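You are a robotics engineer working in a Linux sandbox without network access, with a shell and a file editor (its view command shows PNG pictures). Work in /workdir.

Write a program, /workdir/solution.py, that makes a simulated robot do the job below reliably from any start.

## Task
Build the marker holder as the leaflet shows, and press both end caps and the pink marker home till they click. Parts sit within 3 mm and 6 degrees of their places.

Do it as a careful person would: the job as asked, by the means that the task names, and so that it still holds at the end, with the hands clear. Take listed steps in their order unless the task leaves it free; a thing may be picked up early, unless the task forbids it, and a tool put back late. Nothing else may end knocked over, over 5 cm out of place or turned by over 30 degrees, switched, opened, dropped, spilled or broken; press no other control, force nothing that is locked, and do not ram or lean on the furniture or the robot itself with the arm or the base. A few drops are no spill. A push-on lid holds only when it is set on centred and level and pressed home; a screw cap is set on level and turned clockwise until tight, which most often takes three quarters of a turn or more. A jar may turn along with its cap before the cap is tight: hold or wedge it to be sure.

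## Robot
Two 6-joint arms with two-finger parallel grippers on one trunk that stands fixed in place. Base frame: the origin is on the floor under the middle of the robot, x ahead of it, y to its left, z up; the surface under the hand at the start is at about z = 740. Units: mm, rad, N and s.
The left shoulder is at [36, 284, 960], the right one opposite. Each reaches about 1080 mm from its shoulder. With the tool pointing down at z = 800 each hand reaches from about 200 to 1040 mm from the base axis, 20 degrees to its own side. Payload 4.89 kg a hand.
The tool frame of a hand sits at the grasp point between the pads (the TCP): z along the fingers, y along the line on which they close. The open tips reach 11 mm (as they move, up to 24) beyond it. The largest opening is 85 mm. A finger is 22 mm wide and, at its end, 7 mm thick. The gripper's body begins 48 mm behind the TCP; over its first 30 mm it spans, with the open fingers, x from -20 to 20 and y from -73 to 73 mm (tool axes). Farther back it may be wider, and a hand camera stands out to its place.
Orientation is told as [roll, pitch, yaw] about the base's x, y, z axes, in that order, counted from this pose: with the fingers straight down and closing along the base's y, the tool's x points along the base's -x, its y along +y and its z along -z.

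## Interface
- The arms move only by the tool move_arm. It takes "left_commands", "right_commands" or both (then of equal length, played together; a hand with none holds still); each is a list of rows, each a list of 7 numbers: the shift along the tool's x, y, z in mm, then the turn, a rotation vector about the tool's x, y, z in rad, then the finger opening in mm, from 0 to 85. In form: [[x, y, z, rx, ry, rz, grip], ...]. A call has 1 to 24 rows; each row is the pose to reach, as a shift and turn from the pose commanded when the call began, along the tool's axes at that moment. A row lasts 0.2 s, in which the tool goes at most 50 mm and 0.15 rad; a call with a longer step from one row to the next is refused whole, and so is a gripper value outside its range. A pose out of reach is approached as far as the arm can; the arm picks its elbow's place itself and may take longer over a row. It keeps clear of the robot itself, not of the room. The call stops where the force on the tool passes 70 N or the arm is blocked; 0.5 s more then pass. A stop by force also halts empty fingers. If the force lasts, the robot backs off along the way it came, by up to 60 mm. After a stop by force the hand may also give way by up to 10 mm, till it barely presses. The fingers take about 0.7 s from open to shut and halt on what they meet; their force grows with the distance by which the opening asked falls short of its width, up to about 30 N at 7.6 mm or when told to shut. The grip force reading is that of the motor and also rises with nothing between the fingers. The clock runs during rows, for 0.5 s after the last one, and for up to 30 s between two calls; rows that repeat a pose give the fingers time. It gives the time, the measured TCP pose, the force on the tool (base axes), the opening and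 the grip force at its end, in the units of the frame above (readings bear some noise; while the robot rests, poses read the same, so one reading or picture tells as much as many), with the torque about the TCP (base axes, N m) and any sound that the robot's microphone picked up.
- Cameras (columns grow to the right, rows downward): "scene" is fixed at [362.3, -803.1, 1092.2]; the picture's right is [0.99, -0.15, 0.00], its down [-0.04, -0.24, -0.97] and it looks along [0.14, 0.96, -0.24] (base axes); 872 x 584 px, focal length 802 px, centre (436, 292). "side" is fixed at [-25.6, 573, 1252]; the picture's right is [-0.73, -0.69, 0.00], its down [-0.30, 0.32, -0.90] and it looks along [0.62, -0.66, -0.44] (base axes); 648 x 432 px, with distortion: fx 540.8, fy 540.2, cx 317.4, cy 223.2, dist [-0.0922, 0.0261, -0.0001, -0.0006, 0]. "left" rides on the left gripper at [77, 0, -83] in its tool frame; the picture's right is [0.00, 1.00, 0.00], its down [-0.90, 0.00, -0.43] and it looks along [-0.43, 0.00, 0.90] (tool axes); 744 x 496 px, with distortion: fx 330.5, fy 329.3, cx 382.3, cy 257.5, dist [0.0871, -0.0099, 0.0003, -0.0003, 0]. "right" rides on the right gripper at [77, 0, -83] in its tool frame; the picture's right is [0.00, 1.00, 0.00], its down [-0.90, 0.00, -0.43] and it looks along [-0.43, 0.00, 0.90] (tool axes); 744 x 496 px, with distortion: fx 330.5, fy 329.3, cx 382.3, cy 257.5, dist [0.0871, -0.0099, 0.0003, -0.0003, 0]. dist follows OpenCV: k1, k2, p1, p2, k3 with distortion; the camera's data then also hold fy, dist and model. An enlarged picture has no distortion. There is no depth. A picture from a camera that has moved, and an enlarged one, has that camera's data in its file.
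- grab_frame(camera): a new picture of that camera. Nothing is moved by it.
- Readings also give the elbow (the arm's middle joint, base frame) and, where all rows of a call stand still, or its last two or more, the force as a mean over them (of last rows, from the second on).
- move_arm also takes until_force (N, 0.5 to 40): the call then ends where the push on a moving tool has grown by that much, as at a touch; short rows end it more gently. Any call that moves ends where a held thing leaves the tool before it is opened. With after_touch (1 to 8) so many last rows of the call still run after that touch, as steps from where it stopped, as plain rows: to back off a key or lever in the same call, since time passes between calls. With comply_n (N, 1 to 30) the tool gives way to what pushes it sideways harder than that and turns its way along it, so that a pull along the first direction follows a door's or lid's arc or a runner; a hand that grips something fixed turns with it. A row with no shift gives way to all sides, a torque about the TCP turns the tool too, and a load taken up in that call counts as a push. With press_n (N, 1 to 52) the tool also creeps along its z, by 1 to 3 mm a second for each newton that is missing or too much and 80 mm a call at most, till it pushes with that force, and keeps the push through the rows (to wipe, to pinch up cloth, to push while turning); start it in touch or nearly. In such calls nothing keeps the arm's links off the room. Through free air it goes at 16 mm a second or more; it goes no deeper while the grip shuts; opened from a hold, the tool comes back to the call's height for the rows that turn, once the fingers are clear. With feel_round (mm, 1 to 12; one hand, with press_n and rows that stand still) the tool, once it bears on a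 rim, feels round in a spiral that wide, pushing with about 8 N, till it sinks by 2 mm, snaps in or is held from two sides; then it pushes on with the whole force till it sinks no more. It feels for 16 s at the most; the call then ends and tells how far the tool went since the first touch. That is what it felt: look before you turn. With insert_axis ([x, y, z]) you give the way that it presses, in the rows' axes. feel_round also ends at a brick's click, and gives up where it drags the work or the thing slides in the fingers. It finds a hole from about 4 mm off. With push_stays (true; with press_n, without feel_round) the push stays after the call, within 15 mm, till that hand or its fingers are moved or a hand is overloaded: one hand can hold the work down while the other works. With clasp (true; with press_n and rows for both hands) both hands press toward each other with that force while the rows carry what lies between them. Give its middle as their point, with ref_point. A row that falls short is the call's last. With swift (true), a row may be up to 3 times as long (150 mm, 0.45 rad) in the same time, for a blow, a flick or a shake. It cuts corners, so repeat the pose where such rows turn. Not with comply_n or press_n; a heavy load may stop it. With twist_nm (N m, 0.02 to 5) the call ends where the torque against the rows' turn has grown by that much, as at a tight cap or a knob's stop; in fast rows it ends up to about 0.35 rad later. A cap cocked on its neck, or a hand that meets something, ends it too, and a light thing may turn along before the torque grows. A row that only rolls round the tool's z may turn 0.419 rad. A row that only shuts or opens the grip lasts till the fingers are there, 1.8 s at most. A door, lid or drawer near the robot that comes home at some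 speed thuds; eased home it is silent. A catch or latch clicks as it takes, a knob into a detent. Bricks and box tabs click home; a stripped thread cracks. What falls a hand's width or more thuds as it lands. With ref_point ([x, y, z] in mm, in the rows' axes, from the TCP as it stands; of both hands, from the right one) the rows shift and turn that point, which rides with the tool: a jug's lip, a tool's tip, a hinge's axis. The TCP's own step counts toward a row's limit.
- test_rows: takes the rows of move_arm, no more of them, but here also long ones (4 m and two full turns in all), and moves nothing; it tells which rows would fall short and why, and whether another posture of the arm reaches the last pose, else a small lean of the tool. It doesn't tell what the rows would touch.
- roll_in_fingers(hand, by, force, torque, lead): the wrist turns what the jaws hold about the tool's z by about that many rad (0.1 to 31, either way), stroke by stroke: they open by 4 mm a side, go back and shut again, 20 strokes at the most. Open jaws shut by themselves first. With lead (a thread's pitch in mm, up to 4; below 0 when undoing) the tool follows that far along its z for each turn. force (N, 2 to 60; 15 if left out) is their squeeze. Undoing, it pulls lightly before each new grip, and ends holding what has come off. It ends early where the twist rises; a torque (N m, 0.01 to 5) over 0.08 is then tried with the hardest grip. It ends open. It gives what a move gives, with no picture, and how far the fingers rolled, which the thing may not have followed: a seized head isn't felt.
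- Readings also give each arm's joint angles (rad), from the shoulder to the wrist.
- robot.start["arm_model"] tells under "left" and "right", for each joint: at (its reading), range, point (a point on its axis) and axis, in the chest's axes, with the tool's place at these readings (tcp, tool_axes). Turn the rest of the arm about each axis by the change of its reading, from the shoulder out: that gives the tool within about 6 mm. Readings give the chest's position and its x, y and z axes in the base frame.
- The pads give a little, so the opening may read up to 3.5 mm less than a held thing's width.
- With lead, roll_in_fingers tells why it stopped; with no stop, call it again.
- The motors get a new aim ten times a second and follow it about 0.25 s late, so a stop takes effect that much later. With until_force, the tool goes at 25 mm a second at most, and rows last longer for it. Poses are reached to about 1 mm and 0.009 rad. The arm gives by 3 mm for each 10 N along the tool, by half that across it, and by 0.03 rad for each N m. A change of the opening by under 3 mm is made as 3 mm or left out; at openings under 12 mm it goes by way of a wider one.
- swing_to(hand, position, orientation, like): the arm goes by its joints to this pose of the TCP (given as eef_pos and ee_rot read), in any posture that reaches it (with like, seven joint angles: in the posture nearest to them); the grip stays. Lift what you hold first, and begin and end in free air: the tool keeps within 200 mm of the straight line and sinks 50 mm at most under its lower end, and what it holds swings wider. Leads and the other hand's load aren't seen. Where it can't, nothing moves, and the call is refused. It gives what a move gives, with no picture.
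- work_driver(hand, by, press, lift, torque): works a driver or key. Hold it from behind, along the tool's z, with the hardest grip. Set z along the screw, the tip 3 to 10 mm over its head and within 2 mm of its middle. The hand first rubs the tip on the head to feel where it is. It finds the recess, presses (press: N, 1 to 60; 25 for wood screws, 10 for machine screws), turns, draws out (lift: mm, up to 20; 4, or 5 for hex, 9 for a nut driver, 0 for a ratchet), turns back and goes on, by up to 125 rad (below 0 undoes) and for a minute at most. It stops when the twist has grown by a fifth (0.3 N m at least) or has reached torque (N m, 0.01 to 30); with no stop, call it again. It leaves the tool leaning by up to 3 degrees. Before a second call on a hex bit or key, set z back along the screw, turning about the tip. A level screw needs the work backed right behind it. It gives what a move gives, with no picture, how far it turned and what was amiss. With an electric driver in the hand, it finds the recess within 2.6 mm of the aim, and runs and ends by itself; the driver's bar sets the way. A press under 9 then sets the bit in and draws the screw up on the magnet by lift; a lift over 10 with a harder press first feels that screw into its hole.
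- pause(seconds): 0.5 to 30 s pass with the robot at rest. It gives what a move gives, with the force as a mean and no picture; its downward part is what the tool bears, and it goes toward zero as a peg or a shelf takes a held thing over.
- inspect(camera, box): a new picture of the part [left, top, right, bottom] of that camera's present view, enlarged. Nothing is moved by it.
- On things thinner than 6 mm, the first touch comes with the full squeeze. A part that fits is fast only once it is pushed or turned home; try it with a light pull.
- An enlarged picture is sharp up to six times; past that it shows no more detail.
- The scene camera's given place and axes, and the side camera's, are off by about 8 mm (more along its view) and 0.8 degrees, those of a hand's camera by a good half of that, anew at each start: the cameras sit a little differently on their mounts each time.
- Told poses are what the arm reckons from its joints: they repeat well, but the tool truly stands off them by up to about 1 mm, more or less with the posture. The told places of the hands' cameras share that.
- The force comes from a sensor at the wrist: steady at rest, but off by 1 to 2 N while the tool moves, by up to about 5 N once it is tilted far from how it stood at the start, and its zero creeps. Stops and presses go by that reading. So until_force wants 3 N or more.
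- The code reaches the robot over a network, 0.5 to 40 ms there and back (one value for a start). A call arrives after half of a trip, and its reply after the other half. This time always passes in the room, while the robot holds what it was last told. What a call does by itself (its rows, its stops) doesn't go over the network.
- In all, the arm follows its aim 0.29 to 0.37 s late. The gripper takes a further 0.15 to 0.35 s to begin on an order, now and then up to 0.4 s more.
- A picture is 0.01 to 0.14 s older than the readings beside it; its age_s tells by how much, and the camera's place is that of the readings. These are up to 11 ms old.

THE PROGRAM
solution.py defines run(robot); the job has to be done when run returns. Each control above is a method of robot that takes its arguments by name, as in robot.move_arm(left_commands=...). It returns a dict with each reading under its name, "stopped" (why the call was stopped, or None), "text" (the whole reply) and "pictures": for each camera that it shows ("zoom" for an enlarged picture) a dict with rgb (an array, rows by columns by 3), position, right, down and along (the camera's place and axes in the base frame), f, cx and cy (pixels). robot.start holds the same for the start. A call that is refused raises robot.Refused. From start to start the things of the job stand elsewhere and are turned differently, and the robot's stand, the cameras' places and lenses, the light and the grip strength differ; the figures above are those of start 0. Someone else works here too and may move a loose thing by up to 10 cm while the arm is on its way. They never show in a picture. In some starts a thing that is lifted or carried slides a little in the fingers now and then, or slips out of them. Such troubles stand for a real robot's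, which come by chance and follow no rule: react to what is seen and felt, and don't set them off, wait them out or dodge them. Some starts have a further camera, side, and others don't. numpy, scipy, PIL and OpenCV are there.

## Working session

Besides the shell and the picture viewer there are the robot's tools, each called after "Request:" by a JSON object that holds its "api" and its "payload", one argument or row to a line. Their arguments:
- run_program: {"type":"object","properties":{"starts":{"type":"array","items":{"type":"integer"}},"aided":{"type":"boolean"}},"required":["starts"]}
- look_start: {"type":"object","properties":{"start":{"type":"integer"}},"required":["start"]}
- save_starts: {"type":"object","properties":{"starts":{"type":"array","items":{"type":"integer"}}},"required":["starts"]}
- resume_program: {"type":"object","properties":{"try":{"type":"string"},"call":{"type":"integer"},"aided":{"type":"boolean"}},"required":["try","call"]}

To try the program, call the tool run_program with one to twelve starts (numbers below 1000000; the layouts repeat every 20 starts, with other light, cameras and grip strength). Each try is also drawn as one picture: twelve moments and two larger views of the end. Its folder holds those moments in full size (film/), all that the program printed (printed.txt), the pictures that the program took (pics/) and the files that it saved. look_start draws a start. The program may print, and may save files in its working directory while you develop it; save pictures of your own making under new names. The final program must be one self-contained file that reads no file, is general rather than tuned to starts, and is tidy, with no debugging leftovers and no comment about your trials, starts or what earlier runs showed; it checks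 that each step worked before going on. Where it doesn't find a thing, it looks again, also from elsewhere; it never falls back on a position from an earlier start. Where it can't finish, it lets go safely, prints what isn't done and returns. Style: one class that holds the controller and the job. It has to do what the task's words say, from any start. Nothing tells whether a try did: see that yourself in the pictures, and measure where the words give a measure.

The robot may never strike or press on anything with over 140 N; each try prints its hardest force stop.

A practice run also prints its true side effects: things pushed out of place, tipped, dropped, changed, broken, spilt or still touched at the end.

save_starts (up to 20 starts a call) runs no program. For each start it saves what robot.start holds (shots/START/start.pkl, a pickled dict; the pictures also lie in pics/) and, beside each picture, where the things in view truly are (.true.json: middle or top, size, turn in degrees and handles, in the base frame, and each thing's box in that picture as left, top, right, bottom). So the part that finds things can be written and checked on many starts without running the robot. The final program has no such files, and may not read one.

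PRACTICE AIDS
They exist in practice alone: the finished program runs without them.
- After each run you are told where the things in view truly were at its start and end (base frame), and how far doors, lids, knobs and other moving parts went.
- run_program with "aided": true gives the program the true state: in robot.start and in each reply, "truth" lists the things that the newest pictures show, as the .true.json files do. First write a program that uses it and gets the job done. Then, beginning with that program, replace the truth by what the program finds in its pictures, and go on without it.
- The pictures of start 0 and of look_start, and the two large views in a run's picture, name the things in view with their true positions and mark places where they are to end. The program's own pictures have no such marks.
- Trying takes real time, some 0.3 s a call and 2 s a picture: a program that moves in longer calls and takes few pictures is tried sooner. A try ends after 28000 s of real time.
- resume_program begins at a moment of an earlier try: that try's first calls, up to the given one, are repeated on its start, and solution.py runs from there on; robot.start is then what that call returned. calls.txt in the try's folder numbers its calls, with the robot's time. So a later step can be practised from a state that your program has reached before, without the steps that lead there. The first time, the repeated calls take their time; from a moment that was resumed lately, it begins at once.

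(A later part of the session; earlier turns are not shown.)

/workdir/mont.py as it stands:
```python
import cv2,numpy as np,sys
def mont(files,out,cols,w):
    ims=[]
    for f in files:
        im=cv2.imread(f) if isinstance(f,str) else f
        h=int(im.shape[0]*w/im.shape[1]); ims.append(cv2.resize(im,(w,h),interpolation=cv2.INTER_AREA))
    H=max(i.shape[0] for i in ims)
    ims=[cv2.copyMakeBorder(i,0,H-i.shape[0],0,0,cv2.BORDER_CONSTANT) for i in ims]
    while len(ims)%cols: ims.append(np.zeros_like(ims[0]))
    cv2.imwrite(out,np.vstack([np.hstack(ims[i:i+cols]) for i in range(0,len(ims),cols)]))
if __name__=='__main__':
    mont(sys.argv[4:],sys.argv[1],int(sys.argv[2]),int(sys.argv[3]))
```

View /workdir/my/m1.png

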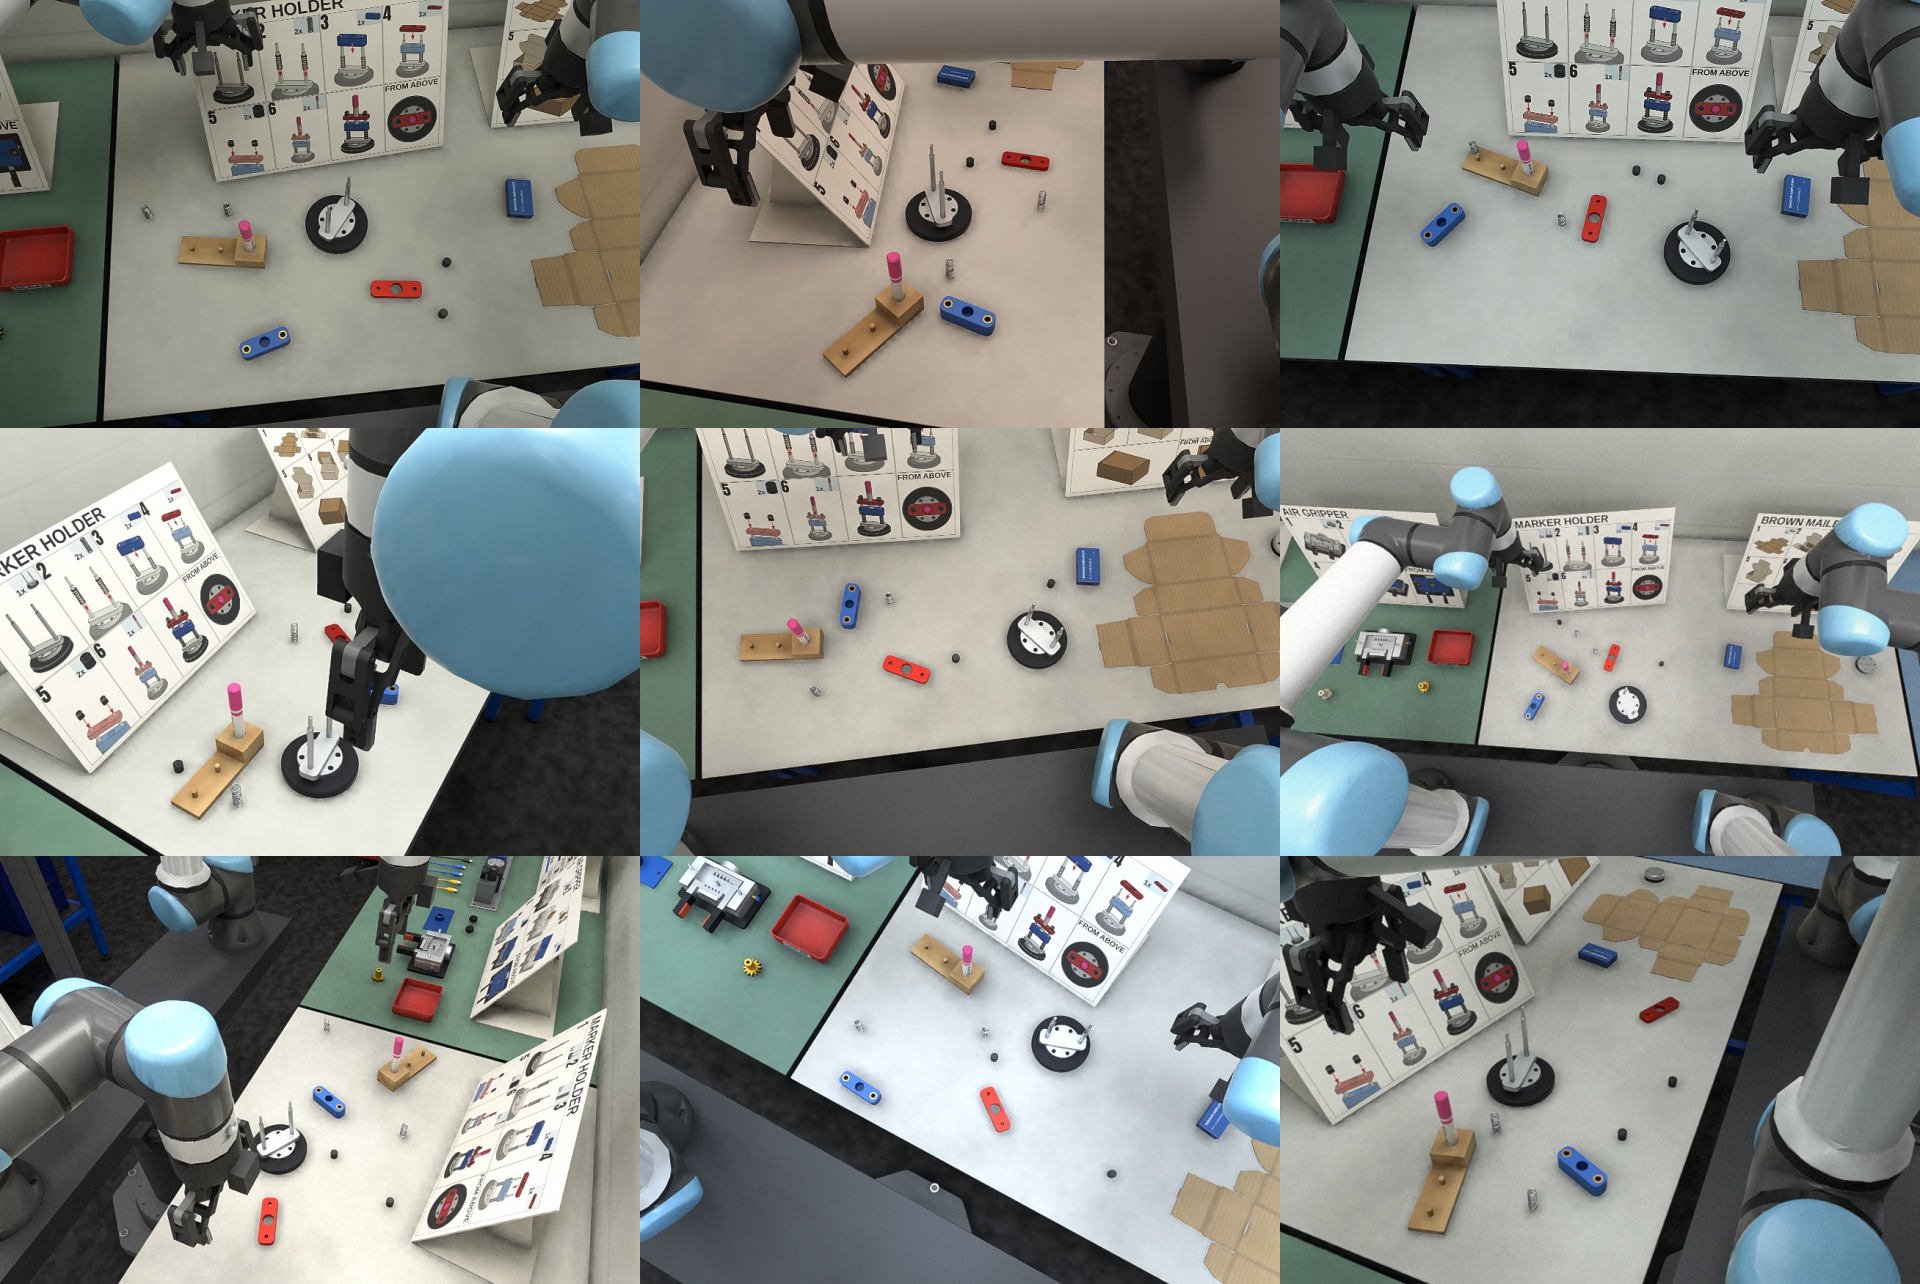

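View /workdir/my/m2.png

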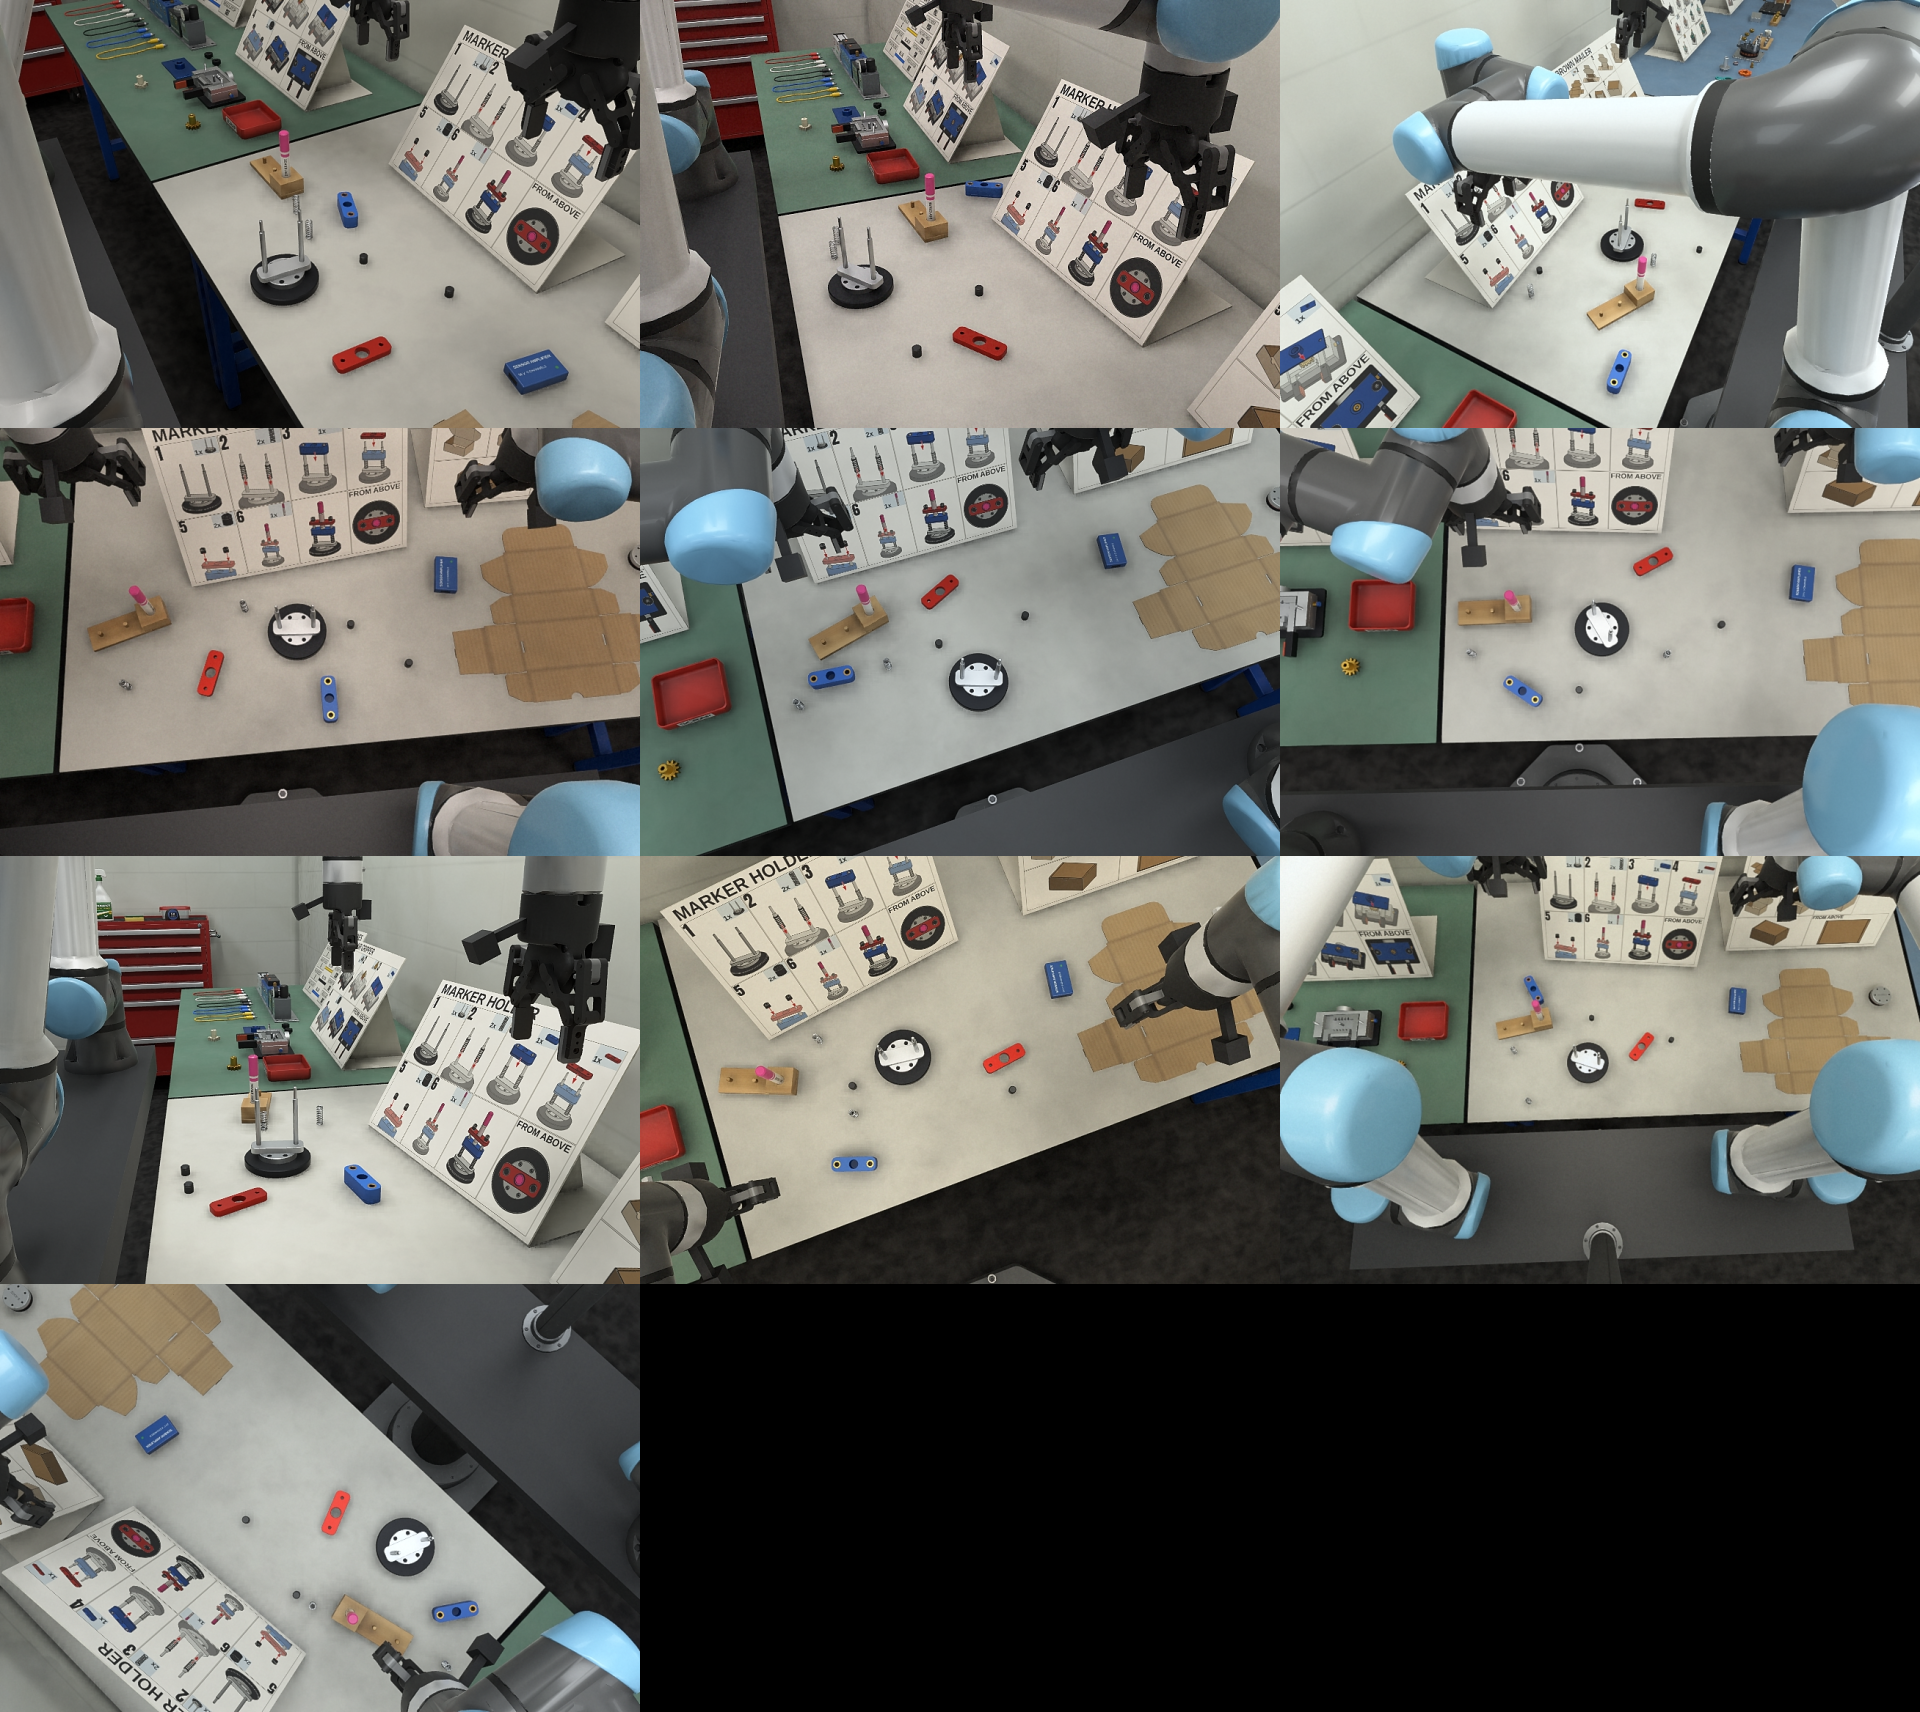

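```bash
cd /workdir; cat > solution.py <<'E'
import numpy as np, cv2
def run(robot):
    def z(cam,box,name):
        r=robot.inspect(camera=cam,box=box)
        p=r['pictures']['zoom']
        print(name,p['rgb'].shape,{k:v for k,v in p.items() if k!='rgb'}, r['text'])
        cv2.imwrite(name+'.png',p['rgb'][:,:,::-1])
    z('scene',[250,0,620,260],'leaf')
    z('scene',[270,90,450,250],'leaf2')
    z('scene',[440,80,620,240],'leaf3')
    z('scene',[270,0,450,150],'leaf4')
    z('scene',[430,0,620,130],'leaf5')
    z('scene',[390,230,530,360],'base')
    z('scene',[230,270,380,380],'peg')
    z('scene',[490,340,630,440],'red')
    z('scene',[300,420,440,520],'blue')
E
```

```text
(no output)
```

Request:
{"api": "run_program", "payload": {
  "starts": [1],
  "aided": true
}}

```text
start 1: the program ran to its end; ended at 1 s after 9 calls; force stops 0; side effects: none; picture: runs/002_start1/film.png
truly, at the start (base frame, mm): holder base middle [482.0, -158.0, 806.0], turned -38.0 degrees; coil spring middle [524.0, 27.0, 758.0], turned 90.0 degrees; coil spring middle [533.0, 165.0, 758.0], turned 11.0 degrees; blue carriage middle [287.0, -22.0, 752.0], turned 106.0 degrees; red bridge middle [356.0, -242.0, 745.0], turned 83.0 degrees; end cap middle [393.0, -334.0, 747.0], turned 73.0 degrees; end cap middle [307.0, -311.0, 747.0], turned -172.0 degrees; pink marker middle [443.0, -9.0, 808.0], turned -99.0 degrees; holder leaflet middle [700.0, -155.0, 873.0], turned -85.0 degrees; sensor amplifier middle [498.0, -485.0, 748.0], turned -10.0 degrees; peg board middle [451.0, 39.0, 757.0], turned -99.0 degrees; brown mailer left lid wing middle [494.0, -586.0, 741.0], turned to 0.0 degrees (shut 90.0, open 0.0); brown mailer left inner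 wall middle [344.0, -508.0, 741.0], turned to -0.0 degrees (shut 90.0, open 0.0); brown mailer left back ear middle [417.0, -582.0, 741.0], turned to 0.0 degrees (shut 90.0, open 0.0); brown mailer left wall top middle [344.0, -539.0, 741.0], turned to -0.0 degrees (shut 90.0, open 0.0); brown mailer left outer wall middle [344.0, -570.0, 741.0], turned to -0.0 degrees (shut 90.0, open 0.0)
truly, at the end (base frame, mm): holder base middle [482.0, -158.0, 806.0], turned -38.0 degrees; coil spring middle [524.0, 27.0, 758.0], turned 90.0 degrees; coil spring middle [533.0, 165.0, 758.0], turned 11.0 degrees; blue carriage middle [287.0, -22.0, 752.0], turned 106.0 degrees; red bridge middle [356.0, -242.0, 745.0], turned 83.0 degrees; end cap middle [393.0, -334.0, 747.0], turned 73.0 degrees; end cap middle [307.0, -311.0, 747.0], turned -172.0 degrees; pink marker middle [443.0, -9.0, 808.0], turned -99.0 degrees; holder leaflet middle [700.0, -155.0, 873.0], turned -85.0 degrees; sensor amplifier middle [498.0, -485.0, 748.0], turned -10.0 degrees; peg board middle [451.0, 39.0, 757.0], turned -99.0 degrees; brown mailer left lid wing middle [494.0, -586.0, 741.0], turned to 0.0 degrees (shut 90.0, open 0.0); brown mailer left inner wall middle [344.0, -508.0, 741.0], turned to -0.0 degrees (shut 90.0, open 0.0); brown mailer left back ear middle [417.0, -582.0, 741.0], turned to 0.0 degrees (shut 90.0, open 0.0); brown mailer left wall top middle [344.0, -539.0, 741.0], turned to -0.0 degrees (shut 90.0, open 0.0); brown mailer left outer wall middle [344.0, -570.0, 741.0], turned to -0.0 degrees (shut 90.0, open 0.0)
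truly, parts that move: brown mailer left lid wing turns from 90 (shut) to 0 (open) degrees: 0 at the start, 0 to 0 on the way, 0 at the end; brown mailer left inner wall turns from 90 (shut) to 0 (open) degrees: -0 at the start, -0 to -0 on the way, -0 at the end; brown mailer left back ear turns from 90 (shut) to 0 (open) degrees: 0 at the start, 0 to 0 on the way, 0 at the end; brown mailer left wall top turns from 90 (shut) to 0 (open) degrees: -0 at the start, -0 to -0 on the way, -0 at the end; brown mailer left outer wall turns from 90 (shut) to 0 (open) degrees: -0 at the start, -0 to -0 on the way, -0 at the end
02.0, 'cx': 438.2, 'cy': 655.9, 'age_s': 0.028} 2.25 times; it has an f, cx and cy of its own
leaf2 (584, 872, 3) {'position': array([  68.7,  -79.3, 1689. ]), 'right': array([-0.0972, -0.9953,  0.    ]), 'down': array([-0.9061,  0.0885, -0.4138]), 'along': array([ 0.4118, -0.0402, -0.9104]), 'f': 2928.3, 'cx': 713.4, 'cy': 737.3, 'age_s': 0.031} 3.65 times; it has an f, cx and cy of its own
leaf3 (584, 872, 3) {'position': array([  68.7,  -79.3, 1689. ]), 'right': array([-0.0972, -0.9953,  0.    ]), 'down': array([-0.9061,  0.0885, -0.4138]), 'along': array([ 0.4118, -0.0402, -0.9104]), 'f': 2928.3, 'cx': 92.9, 'cy': 773.8, 'age_s': 0.025} 3.65 times; it has an f, cx and cy of its own
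leaf4 (584, 872, 3) {'position': array([  68.7,  -79.3, 1689. ]), 'right': array([-0.0972, -0.9953,  0.    ]), 'down': array([-0.9061,  0.0885, -0.4138]), 'along': array([ 0.4118, -0.0402, -0.9104]), 'f': 3123.5, 'cx': 731.9, 'cy': 1136.9, 'age_s': 0.018} 3.89 times; it has an f, cx and cy of its own
leaf5 (584, 872, 3) {'position': array([  68.7,  -79.3, 1689. ]), 'right': array([-0.0972, -0.9953,  0.    ]), 'down': array([-0.9061,  0.0885, -0.4138]), 'along': array([ 0.4118, -0.0402, -0.9104]), 'f': 3604.0, 'cx': 36.2, 'cy': 1311.8, 'age_s': 0.045} 4.49 times; it has an f, cx and cy of its own
base (584, 872, 3) {'position': array([  68.7,  -79.3, 1689. ]), 'right': array([-0.0972, -0.9953,  0.    ]), 'down': array([-0.9061,  0.0885, -0.4138]), 'along': array([ 0.4118, -0.0402, -0.9104]), 'f': 3604.0, 'cx': 328.2, 'cy': 278.5, 'age_s': 0.028} 4.49 times; it has an f, cx and cy of its own
peg (584, 872, 3) {'position': array([  68.7,  -79.3, 1689. ]), 'right': array([-0.0972, -0.9953,  0.    ]), 'down': array([-0.9061,  0.0885, -0.4138]), 'along': array([ 0.4118, -0.0402, -0.9104]), 'f': 4259.3, 'cx': 1131.5, 'cy': 116.8, 'age_s': 0.022} 5.31 times; it has an f, cx and cy of its own
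red (584, 872, 3) {'position': array([  68.7,  -79.3, 1689. ]), 'right': array([-0.0972, -0.9953,  0.    ]), 'down': array([-0.9061,  0.0885, -0.4138]), 'along': array([ 0.4118, -0.0402, -0.9104]), 'f': 4685.2, 'cx': -288.2, 'cy': -280.3, 'age_s': 0.048} 5.84 times; it has an f, cx and cy of its own
blue (584, 872, 3) {'position': array([  68.7,  -79.3, 1689. ]), 'right': array([-0.0972, -0.9953,  0.    ]), 'down': array([-0.9061,  0.0885, -0.4138]), 'along': array([ 0.4118, -0.0402, -0.9104]), 'f': 4685.2, 'cx': 821.4, 'cy': -747.5, 'age_s': 0.032} 5.84 times; it has an f, cx and cy of its own
```

```bash
cd /workdir; ls -R runs | head -50; cd runs/002_start1; D=$(dirname $(find . -name leaf2.png)); python3 ../../mont.py ../../my/m1.png 2 872 $D/leaf4.png $D/leaf5.png $D/leaf2.png $D/leaf3.png;  python3 ../../mont.py ../../my/m2.png 2 872 $D/base.png $D/peg.png $D/red.png $D/blue.png; cat calls.txt
```

```text
runs:
002_start1

runs/002_start1:
base.png
blue.png
calls.txt
film
film.png
leaf.png
leaf2.png
leaf3.png
leaf4.png
leaf5.png
peg.png
pics
printed.txt
red.png
solution.py

runs/002_start1/film:
00_0s.png
01_0s.png
02_0s.png
03_0s.png
04_0s.png
05_0s.png
06_1s.png
07_1s.png
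08_1s.png
09_1s.png
10_1s.png
11_1s.png

runs/002_start1/pics:
000_left.json
000_left.png
000_right.json
000_right.png
000_scene.json
000_scene.png
000_side.json
000_side.png
001_zoom.json
001_zoom.png
002_zoom.json
002_zoom.png
003_zoom.json
003_zoom.png
004_zoom.json
1 0.1 s inspect
2 0.1 s inspect
3 0.2 s inspect
4 0.3 s inspect
5 0.3 s inspect
6 0.4 s inspect
7 0.4 s inspect
8 0.5 s inspect
9 0.6 s inspect
```

View /workdir/my/m1.png

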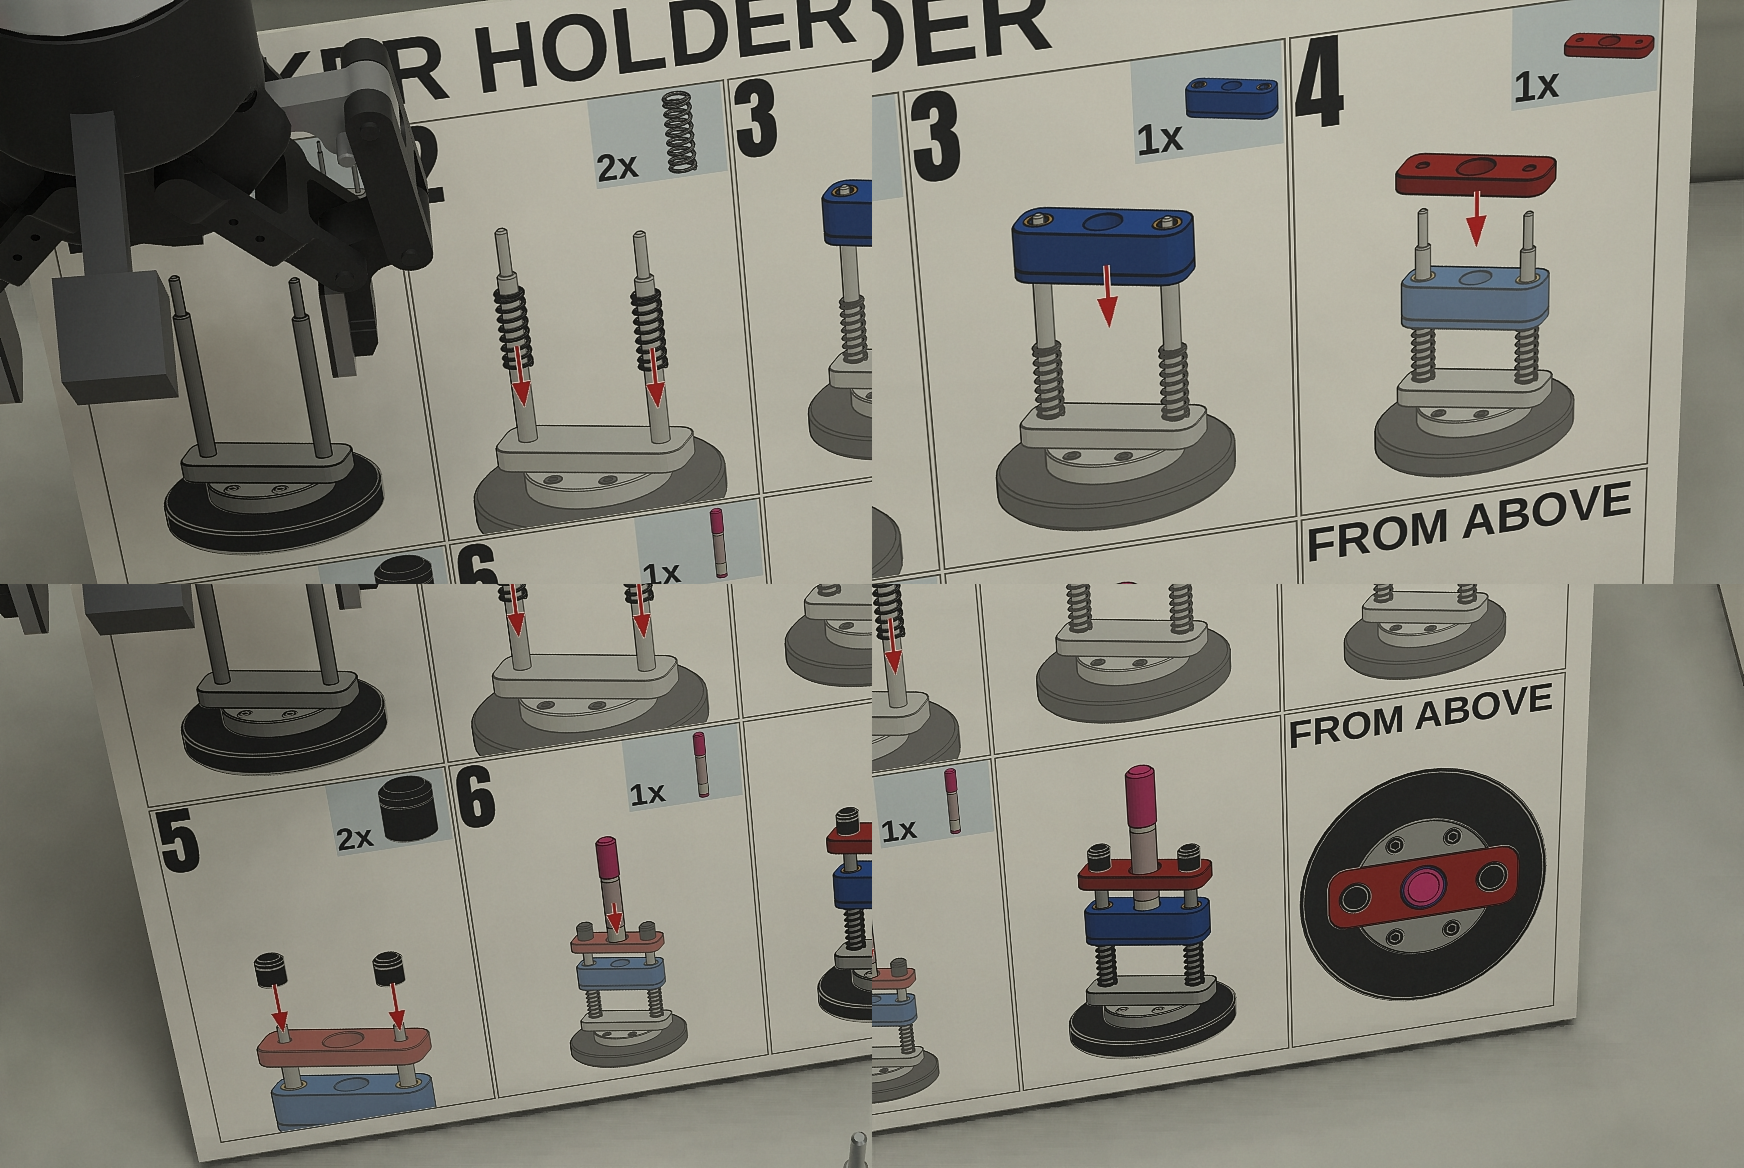

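View /workdir/my/m2.png

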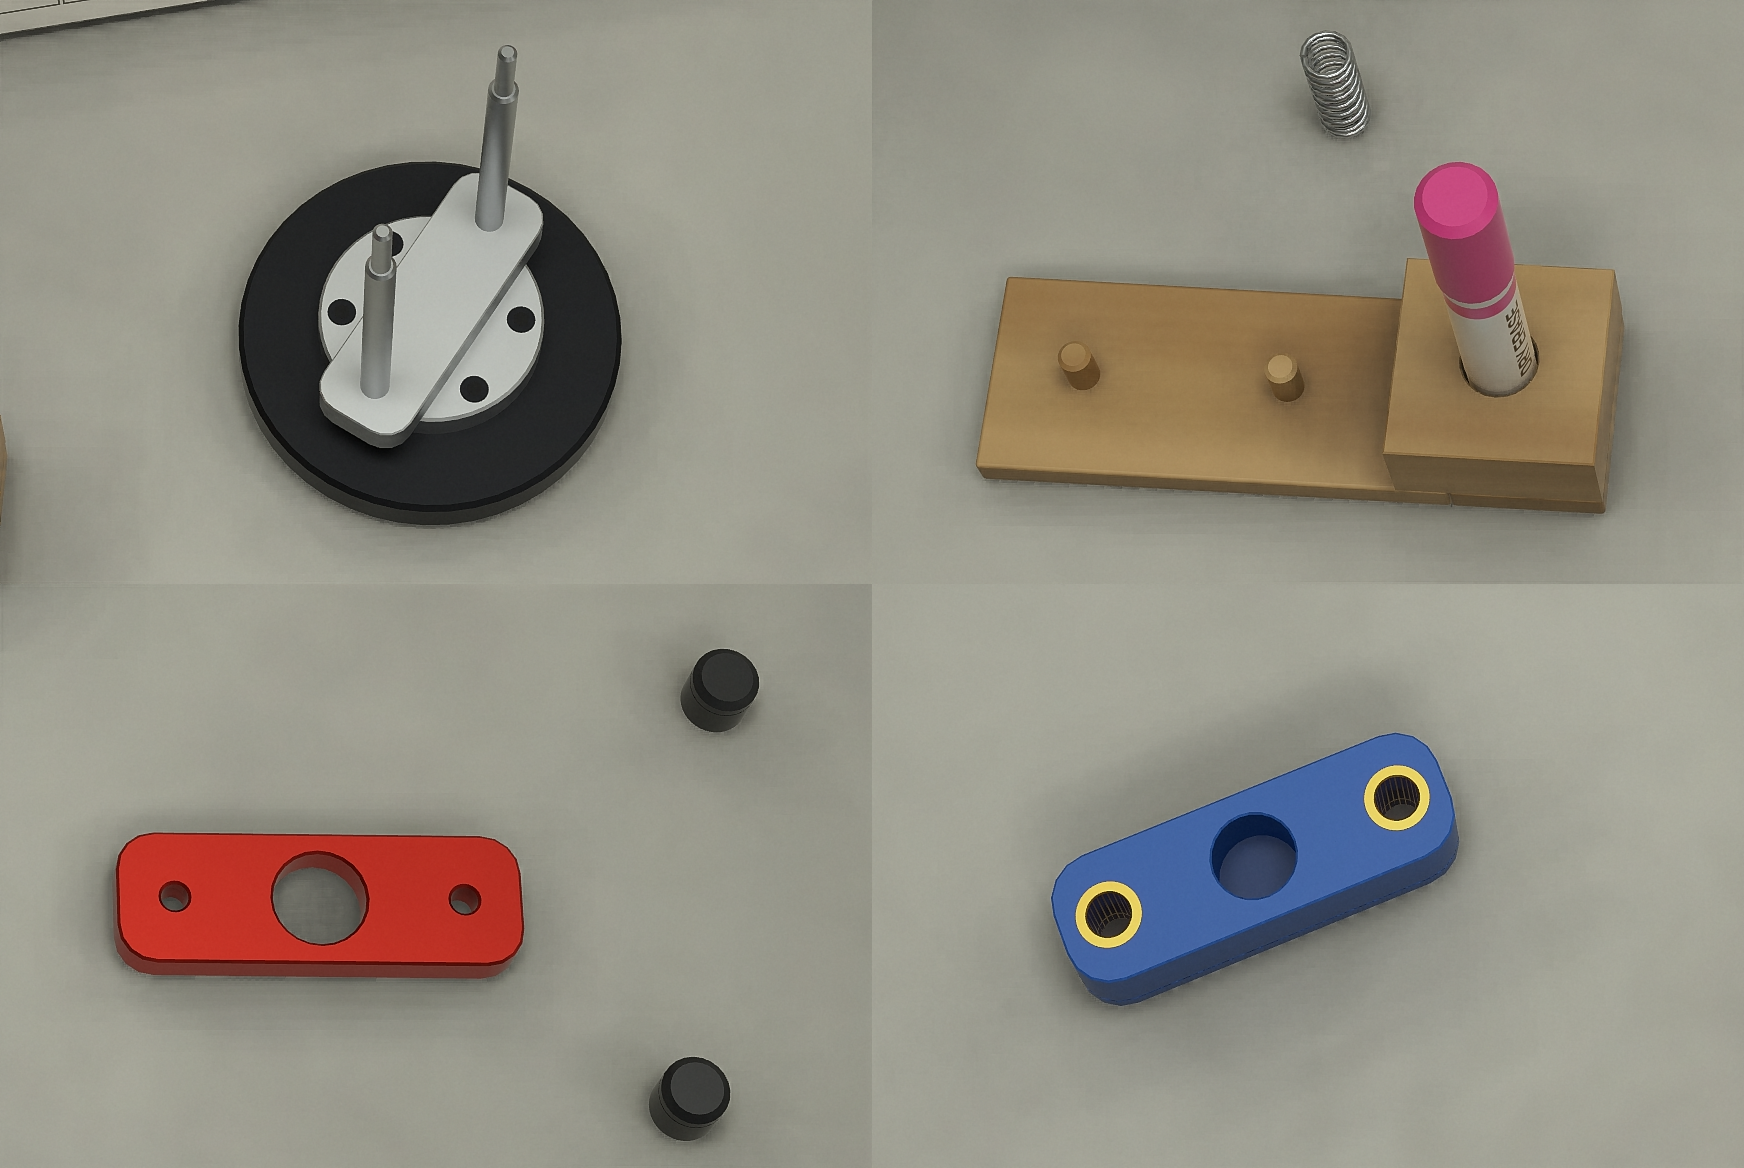

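```bash
cd /workdir; cat > lib0.py <<'E'
import numpy as np, cv2, time, pickle
from scipy.spatial.transform import Rotation as Rot
R0=np.diag([-1.,1,-1])
def ori(yaw=0,tilt=0): return Rot.from_euler('z',yaw).as_matrix()@R0@Rot.from_euler('y',tilt).as_matrix()
class C:
    def __init__(s,robot):
        s.r=robot; s.last=dict(robot.start); s.grip={h:85. for h in('left','right')}; s.n=0; s.log=[]
    def pose(s,h):
        return np.array(s.last[h+'_eef_pos']), Rot.from_euler('xyz',s.last[h+'_ee_rot']).as_matrix()@R0
    def go(s,h,p,R=None,grip=None,step=40,hold=0,**kw):
        p0,Rc=s.pose(h)
        if R is None: R=Rc
        if grip is not None: s.grip[h]=grip
        d=Rc.T@(np.array(p,float)-p0); w=Rot.from_matrix(Rc.T@R).as_rotvec()
        n=int(max(1,np.ceil(np.linalg.norm(d)/step),np.ceil(np.linalg.norm(w)/.13)))
        rows=[[*map(float,d*min(i,n)/n),*map(float,w*min(i,n)/n),s.grip[h]] for i in range(1,n+1+hold)]
        t=time.time()
        r=s.r.move_arm(**{h+'_commands':rows},**kw); s.last.update(r)
        p1,R1=s.pose(h)
        print('go',h,np.round(p,1),'err',np.round(p1-p,1),np.round(Rot.from_matrix(R1@R.T).as_rotvec(),4),'F',r[h+'_wrist_force'],'w',r[h+'_gripper_width'],r['stopped'],list(r.get('pictures',{})),'t',r['time'],round(time.time()-t,1))
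        return r
    def save(s,name,pic,h):
        s.log.append((name,h,s.pose(h),s.last[h+'_gripper_width'],pic))
    def snap(s,h,name):
        t=time.time(); r=s.r.grab_frame(camera=h); s.save(name,r['pictures'][h],h); return r['pictures'][h]
    def zoom(s,h,name,X,half):
        p,R=s.pose(h); c=p+R@[77,0,-83]; A=R@np.array([[0,1,0],[-.9026,0,-.4305],[-.4305,0,.9026]]).T
        q=A.T@(np.array(X)-c); n=q[:2]/q[2]; r2=n@n; n=n*(1+.0871*r2-.0099*r2*r2); u=n*330+[382,257]; k=max(half*330/q[2],41.4)
        t=time.time();r=s.r.inspect(camera=h,box=[int(u[0]-1.5*k),int(u[1]-k),int(u[0]+1.5*k),int(u[1]+k)])
        print('zoom',name,r['text'],round(time.time()-t,1))
        s.save(name,r['pictures']['zoom'],h)
    def dump(s): pickle.dump(s.log,open('log.pkl','wb'))
E
cat > exp.py <<'E'
def run(robot):
    c=C(robot); h='left'
    r=c.go('right',[450,-480,1080]); print(r['text'])
    for x in (330,530,730):
        c.go(h,[x,100,1060],ori()); c.snap(h,f's{x}')
    b=np.array([550,-17,872.]); d=np.array([np.cos(np.radians(113)),np.sin(np.radians(113)),0])
    for k in range(3): c.go(h,b+[0,0,60],ori())
    c.snap(h,'base'); c.zoom(h,'pin0',b+30*d,15); c.zoom(h,'pin1',b-30*d,15); c.zoom(h,'pins',b,45)
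    for k in range(3): c.go(h,b+[0,0,60],ori(np.radians(-67)),grip=14)
    c.snap(h,'base2'); c.zoom(h,'pin0',b+30*d,15); c.zoom(h,'pin1',b-30*d,15)
    s=np.array([454,73,776.])
    c.go(h,s+[0,0,150],ori(),grip=40)
    for k in range(3): c.go(h,s+[0,0,50],ori())
    c.snap(h,'spring'); c.zoom(h,'spring',s-[0,0,15],25)
    for k in range(2): c.go(h,s+[0,0,8],ori())
    c.zoom(h,'spring',s-[0,0,15],25)
    r=c.go(h,s+[0,0,8],ori(),grip=6,hold=6); print(r['text'])
    c.zoom(h,'springheld',s-[0,0,15],25)
    c.go(h,s+[0,0,160],ori())
    c.snap(h,'springheld');c.zoom(h,'springheld',s+[0,0,152-15],25)
    c.dump()
E
cat lib0.py exp.py > solution.py
```

```text
(no output)
```

Request:
{"api": "run_program", "payload": {
  "starts": [0]
}}

```text
start 0: the program ran to its end; ended at 27 s after 34 calls; force stops 0; side effects: pn spring0 is still touched; picture: runs/003_start0/film.png
truly, at the start (base frame, mm): holder base middle [550.0, -17.0, 806.0], turned 113.0 degrees; coil spring middle [454.0, 73.0, 758.0], turned 29.0 degrees; coil spring middle [390.0, 106.0, 758.0], turned 61.0 degrees; blue carriage middle [488.0, 246.0, 752.0], turned -96.0 degrees; red bridge middle [603.0, -180.0, 745.0], turned -6.0 degrees; end cap middle [370.0, 62.0, 747.0], turned -16.0 degrees; end cap middle [569.0, -120.0, 747.0], turned 96.0 degrees; pink marker middle [590.0, 113.0, 808.0], turned -103.0 degrees; sensor amplifier middle [598.0, -335.0, 748.0], turned -10.0 degrees; peg board middle [601.0, 161.0, 757.0], turned -103.0 degrees; brown mailer left lid wing middle [593.0, -436.0, 741.0], turned to 0.0 degrees (shut 90.0, open 0.0); brown mailer left back ear middle [517.0, -432.0, 741.0], turned to 0.0 degrees (shut 90.0, open 0.0); mailer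 leaflet middle [847.0, -530.0, 873.0], turned -90.0 degrees; brown mailer tuck flap middle [664.0, -530.0, 741.0], turned to -0.0 degrees (shut 90.0, open 0.0); brown mailer left inner wall middle [444.0, -358.0, 741.0], turned to -0.0 degrees (shut 90.0, open 0.0); brown mailer lid middle [593.0, -530.0, 741.0], turned to -0.0 degrees (shut 90.0, open 0.0)
truly, at the end (base frame, mm): holder base middle [550.0, -17.0, 806.0], turned 113.0 degrees; coil spring middle [454.0, 73.0, 911.0], turned 29.0 degrees; coil spring middle [390.0, 106.0, 758.0], turned 61.0 degrees; blue carriage middle [488.0, 246.0, 752.0], turned -96.0 degrees; red bridge middle [603.0, -180.0, 745.0], turned -6.0 degrees; end cap middle [370.0, 62.0, 747.0], turned -16.0 degrees; end cap middle [569.0, -120.0, 747.0], turned 96.0 degrees; pink marker middle [590.0, 113.0, 808.0], turned -103.0 degrees; peg board middle [601.0, 161.0, 757.0], turned -103.0 degrees; brown mailer middle [444.0, -530.0, 741.0], turned -90.0 degrees; brown mailer left outer wall middle [444.0, -420.0, 741.0], turned to -0.0 degrees (shut 90.0, open 0.0); brown mailer left back ear middle [517.0, -432.0, 741.0], turned to 0.0 degrees (shut 90.0, open 0.0); brown mailer back wall middle [519.0, -530.0, 741.0], turned to -0.0 degrees (shut 90.0, open 0.0); brown mailer left wall top middle [444.0, -389.0, 741.0], turned to -0.0 degrees (shut 90.0, open 0.0); brown mailer left front ear middle [371.0, -432.0, 741.0], turned to -0.0 degrees (shut 90.0, open 0.0); brown mailer front wall middle [370.0, -530.0, 741.0], turned to 0.0 degrees (shut 90.0, open 0.0)
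truly, parts that move: brown mailer left lid wing turns from 90 (shut) to 0 (open) degrees: 0 at the start, 0 to 0 on the way, 0 at the end; brown mailer left back ear turns from 90 (shut) to 0 (open) degrees: 0 at the start, 0 to 0 on the way, 0 at the end; brown mailer tuck flap turns from 90 (shut) to 0 (open) degrees: -0 at the start, -0 to -0 on the way, -0 at the end; brown mailer left inner wall turns from 90 (shut) to 0 (open) degrees: -0 at the start, -0 to -0 on the way, -0 at the end; brown mailer lid turns from 90 (shut) to 0 (open) degrees: -0 at the start, -0 to -0 on the way, -0 at the end; brown mailer left outer wall turns from 90 (shut) to 0 (open) degrees: -0 at the start, -0 to -0 on the way, -0 at the end; brown mailer back wall turns from 90 (shut) to 0 (open) degrees: -0 at the start, -0 to -0 on the way, -0 at the end; brown mailer left wall top turns from 90 (shut) to 0 (open) degrees: -0 at the start, -0 to -0 on the way, -0 at the end
s; it has an f, cx and cy of its own 0.6
zoom pins 2.74 times; it has an f, cx and cy of its own 0.7
go left [550. -17. 932.] err [0.4 0.1 0.3] [-0.0037 -0.0016 -0.0016] F [0.1, -0.1, 0.1] w 14.0 None [] t 14.3 1.4
go left [550. -17. 932.] err [0.3 0.1 0.3] [-0.0037 -0.0016 -0.0016] F [0.0, -0.1, 0.3] w 14.0 None [] t 15.2 0.4
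go left [550. -17. 932.] err [-0.3  0.  -0.5] [0.0049 0.0064 0.0004] F [0.0, 0.2, 0.0] w 14.0 None [] t 16.1 0.5
zoom pin0 6.02 times; it has an f, cx and cy of its own 0.8
zoom pin1 5.97 times; it has an f, cx and cy of its own 0.7
go left [454.  73. 926.] err [-0.5  0.3 -0.2] [ 0.    -0.003  0.   ] F [0.3, -0.1, -0.6] w 40.0 None [] t 18.6 1.2
go left [454.  73. 826.] err [ 0.5 -0.2  0.2] [0.    0.002 0.   ] F [-0.1, 0.2, 0.4] w 40.0 None [] t 19.8 1.2
go left [454.  73. 826.] err [-0.7  0.2  0.1] [0. 0. 0.] F [0.1, 0.0, 0.1] w 40.0 None [] t 20.6 0.5
go left [454.  73. 826.] err [ 0.5 -0.3  0.2] [0. 0. 0.] F [-0.2, 0.0, 0.0] w 40.0 None [] t 21.5 0.4
zoom spring 5.05 times; it has an f, cx and cy of its own 0.7
go left [454.  73. 784.] err [-0.3  0.1 -0.3] [0.    0.002 0.   ] F [0.0, -0.6, 0.1] w 40.0 None [] t 22.6 0.5
go left [454.  73. 784.] err [ 0.6 -0.1 -0.3] [0. 0. 0.] F [0.1, -0.2, 0.2] w 40.0 None [] t 23.4 0.4
zoom spring 3.88 times; it has an f, cx and cy of its own 0.9
go left [454.  73. 784.] err [-0.7  0.2 -0.6] [0. 0. 0.] F [0.0, -0.2, 0.3] w 12.4 None [] t 25.9 1.9
time: 25.9
left_eef_pos: [453.3, 73.2, 783.4]
left_ee_rot: [0.0, 0.0, 0.0]
left_wrist_force: [0.0, -0.2, 0.3]
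left_mean force: [-0.08, -0.12, -0.01]
left_torque: [0.02, 0.0, 0.01]
left_gripper_width: 12.4
left_grasp_force: 18.2
left_joint angles: [0.464, 0.436, 0.0, 2.086, 2.522, 1.569, 0.464]
left_elbow: [217.9, 333.0, 1345.0]
right_eef_pos: [449.9, -480.2, 1080.1]
right_ee_rot: [0.0, 0.0, 0.002]
right_wrist_force: [0.4, 0.2, 0.1]
right_mean force: [0.28, 0.07, 0.14]
right_torque: [-0.02, 0.05, -0.01]
right_gripper_width: 85.1
right_grasp_force: 0.1
right_joint angles: [-0.499, -0.283, 0.0, 1.97, 1.688, 1.571, -0.501]
right_elbow: [-40.1, -357.0, 1368.0]
left joints allow a turn about the tool's z of: [3.491, -2.443]
chest position: [0.0, 0.0, 960.0]
chest axes: [[1.0, 0.0, 0.0], [0.0, 1.0, 0.0], [0.0, 0.0, 1.0]]
zoom springheld 3.90 times; it has an f, cx and cy of its own 1.3
go left [454.  73. 936.] err [-0.6  0.2  0.6] [0.    0.002 0.   ] F [-0.2, -0.1, 0.0] w 12.4 None [] t 27.4 1.3
zoom springheld 3.94 times; it has an f, cx and cy of its own 0.9
```

```bash
cd /workdir; grep -E "^go" runs/003_start0/printed.txt | head -8; cat > v.py <<'E'
import pickle,sys,cv2,numpy as np
from mont import mont
L=pickle.load(open(sys.argv[1]+'/log.pkl','rb'))
idx=[int(a) for a in sys.argv[4:]] or range(len(L))
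print([(i,l[0]) for i,l in enumerate(L)])
mont([np.ascontiguousarray(L[i][-1]['rgb'][:,:,::-1]) for i in idx],'my/m1.png',int(sys.argv[2]),int(sys.argv[3]))
E
python3 v.py runs/003_start0 3 620
```

```text
go right [ 450 -480 1080] err [-0.5 -0.3 -0.1] [ 0.004 -0.004  0.   ] F [-0.1, 0.5, 0.0] w 85.1 None [] t 2.3 1.3
go left [ 330  100 1060] err [-0.4  0.4 -0.1] [ 0.    -0.002  0.002] F [0.4, 0.0, 0.2] w 85.1 None [] t 4.3 1.0
go left [ 530  100 1060] err [ 0.4 -0.6 -0.1] [-0.     0.002  0.002] F [0.0, -0.1, 0.4] w 85.1 None [] t 6.2 0.9
go left [ 730  100 1060] err [ 0.2 -1.4 -0.2] [ 0.     0.    -0.004] F [-0.2, -0.3, 0.4] w 85.1 None [] t 7.9 1.1
go left [550. -17. 932.] err [-0.7  0.9 -0.3] [ 0.002 -0.004 -0.007] F [0.1, -0.1, -0.1] w 85.1 None [] t 9.9 1.1
go left [550. -17. 932.] err [ 0.8 -0.4  0.1] [0.002 0.005 0.004] F [0.0, 0.4, 0.0] w 85.1 None [] t 10.8 0.5
go left [550. -17. 932.] err [-0.4 -0.2  0. ] [ 0.    -0.003  0.004] F [0.3, -0.2, -0.4] w 85.1 None [] t 11.6 0.5
go left [550. -17. 932.] err [0.4 0.1 0.3] [-0.0037 -0.0016 -0.0016] F [0.1, -0.1, 0.1] w 14.0 None [] t 14.3 1.4
[(0, 's330'), (1, 's530'), (2, 's730'), (3, 'base'), (4, 'pin0'), (5, 'pin1'), (6, 'pins'), (7, 'base2'), (8, 'pin0'), (9, 'pin1'), (10, 'spring'), (11, 'spring'), (12, 'spring'), (13, 'springheld'), (14, 'springheld'), (15, 'springheld')]
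```

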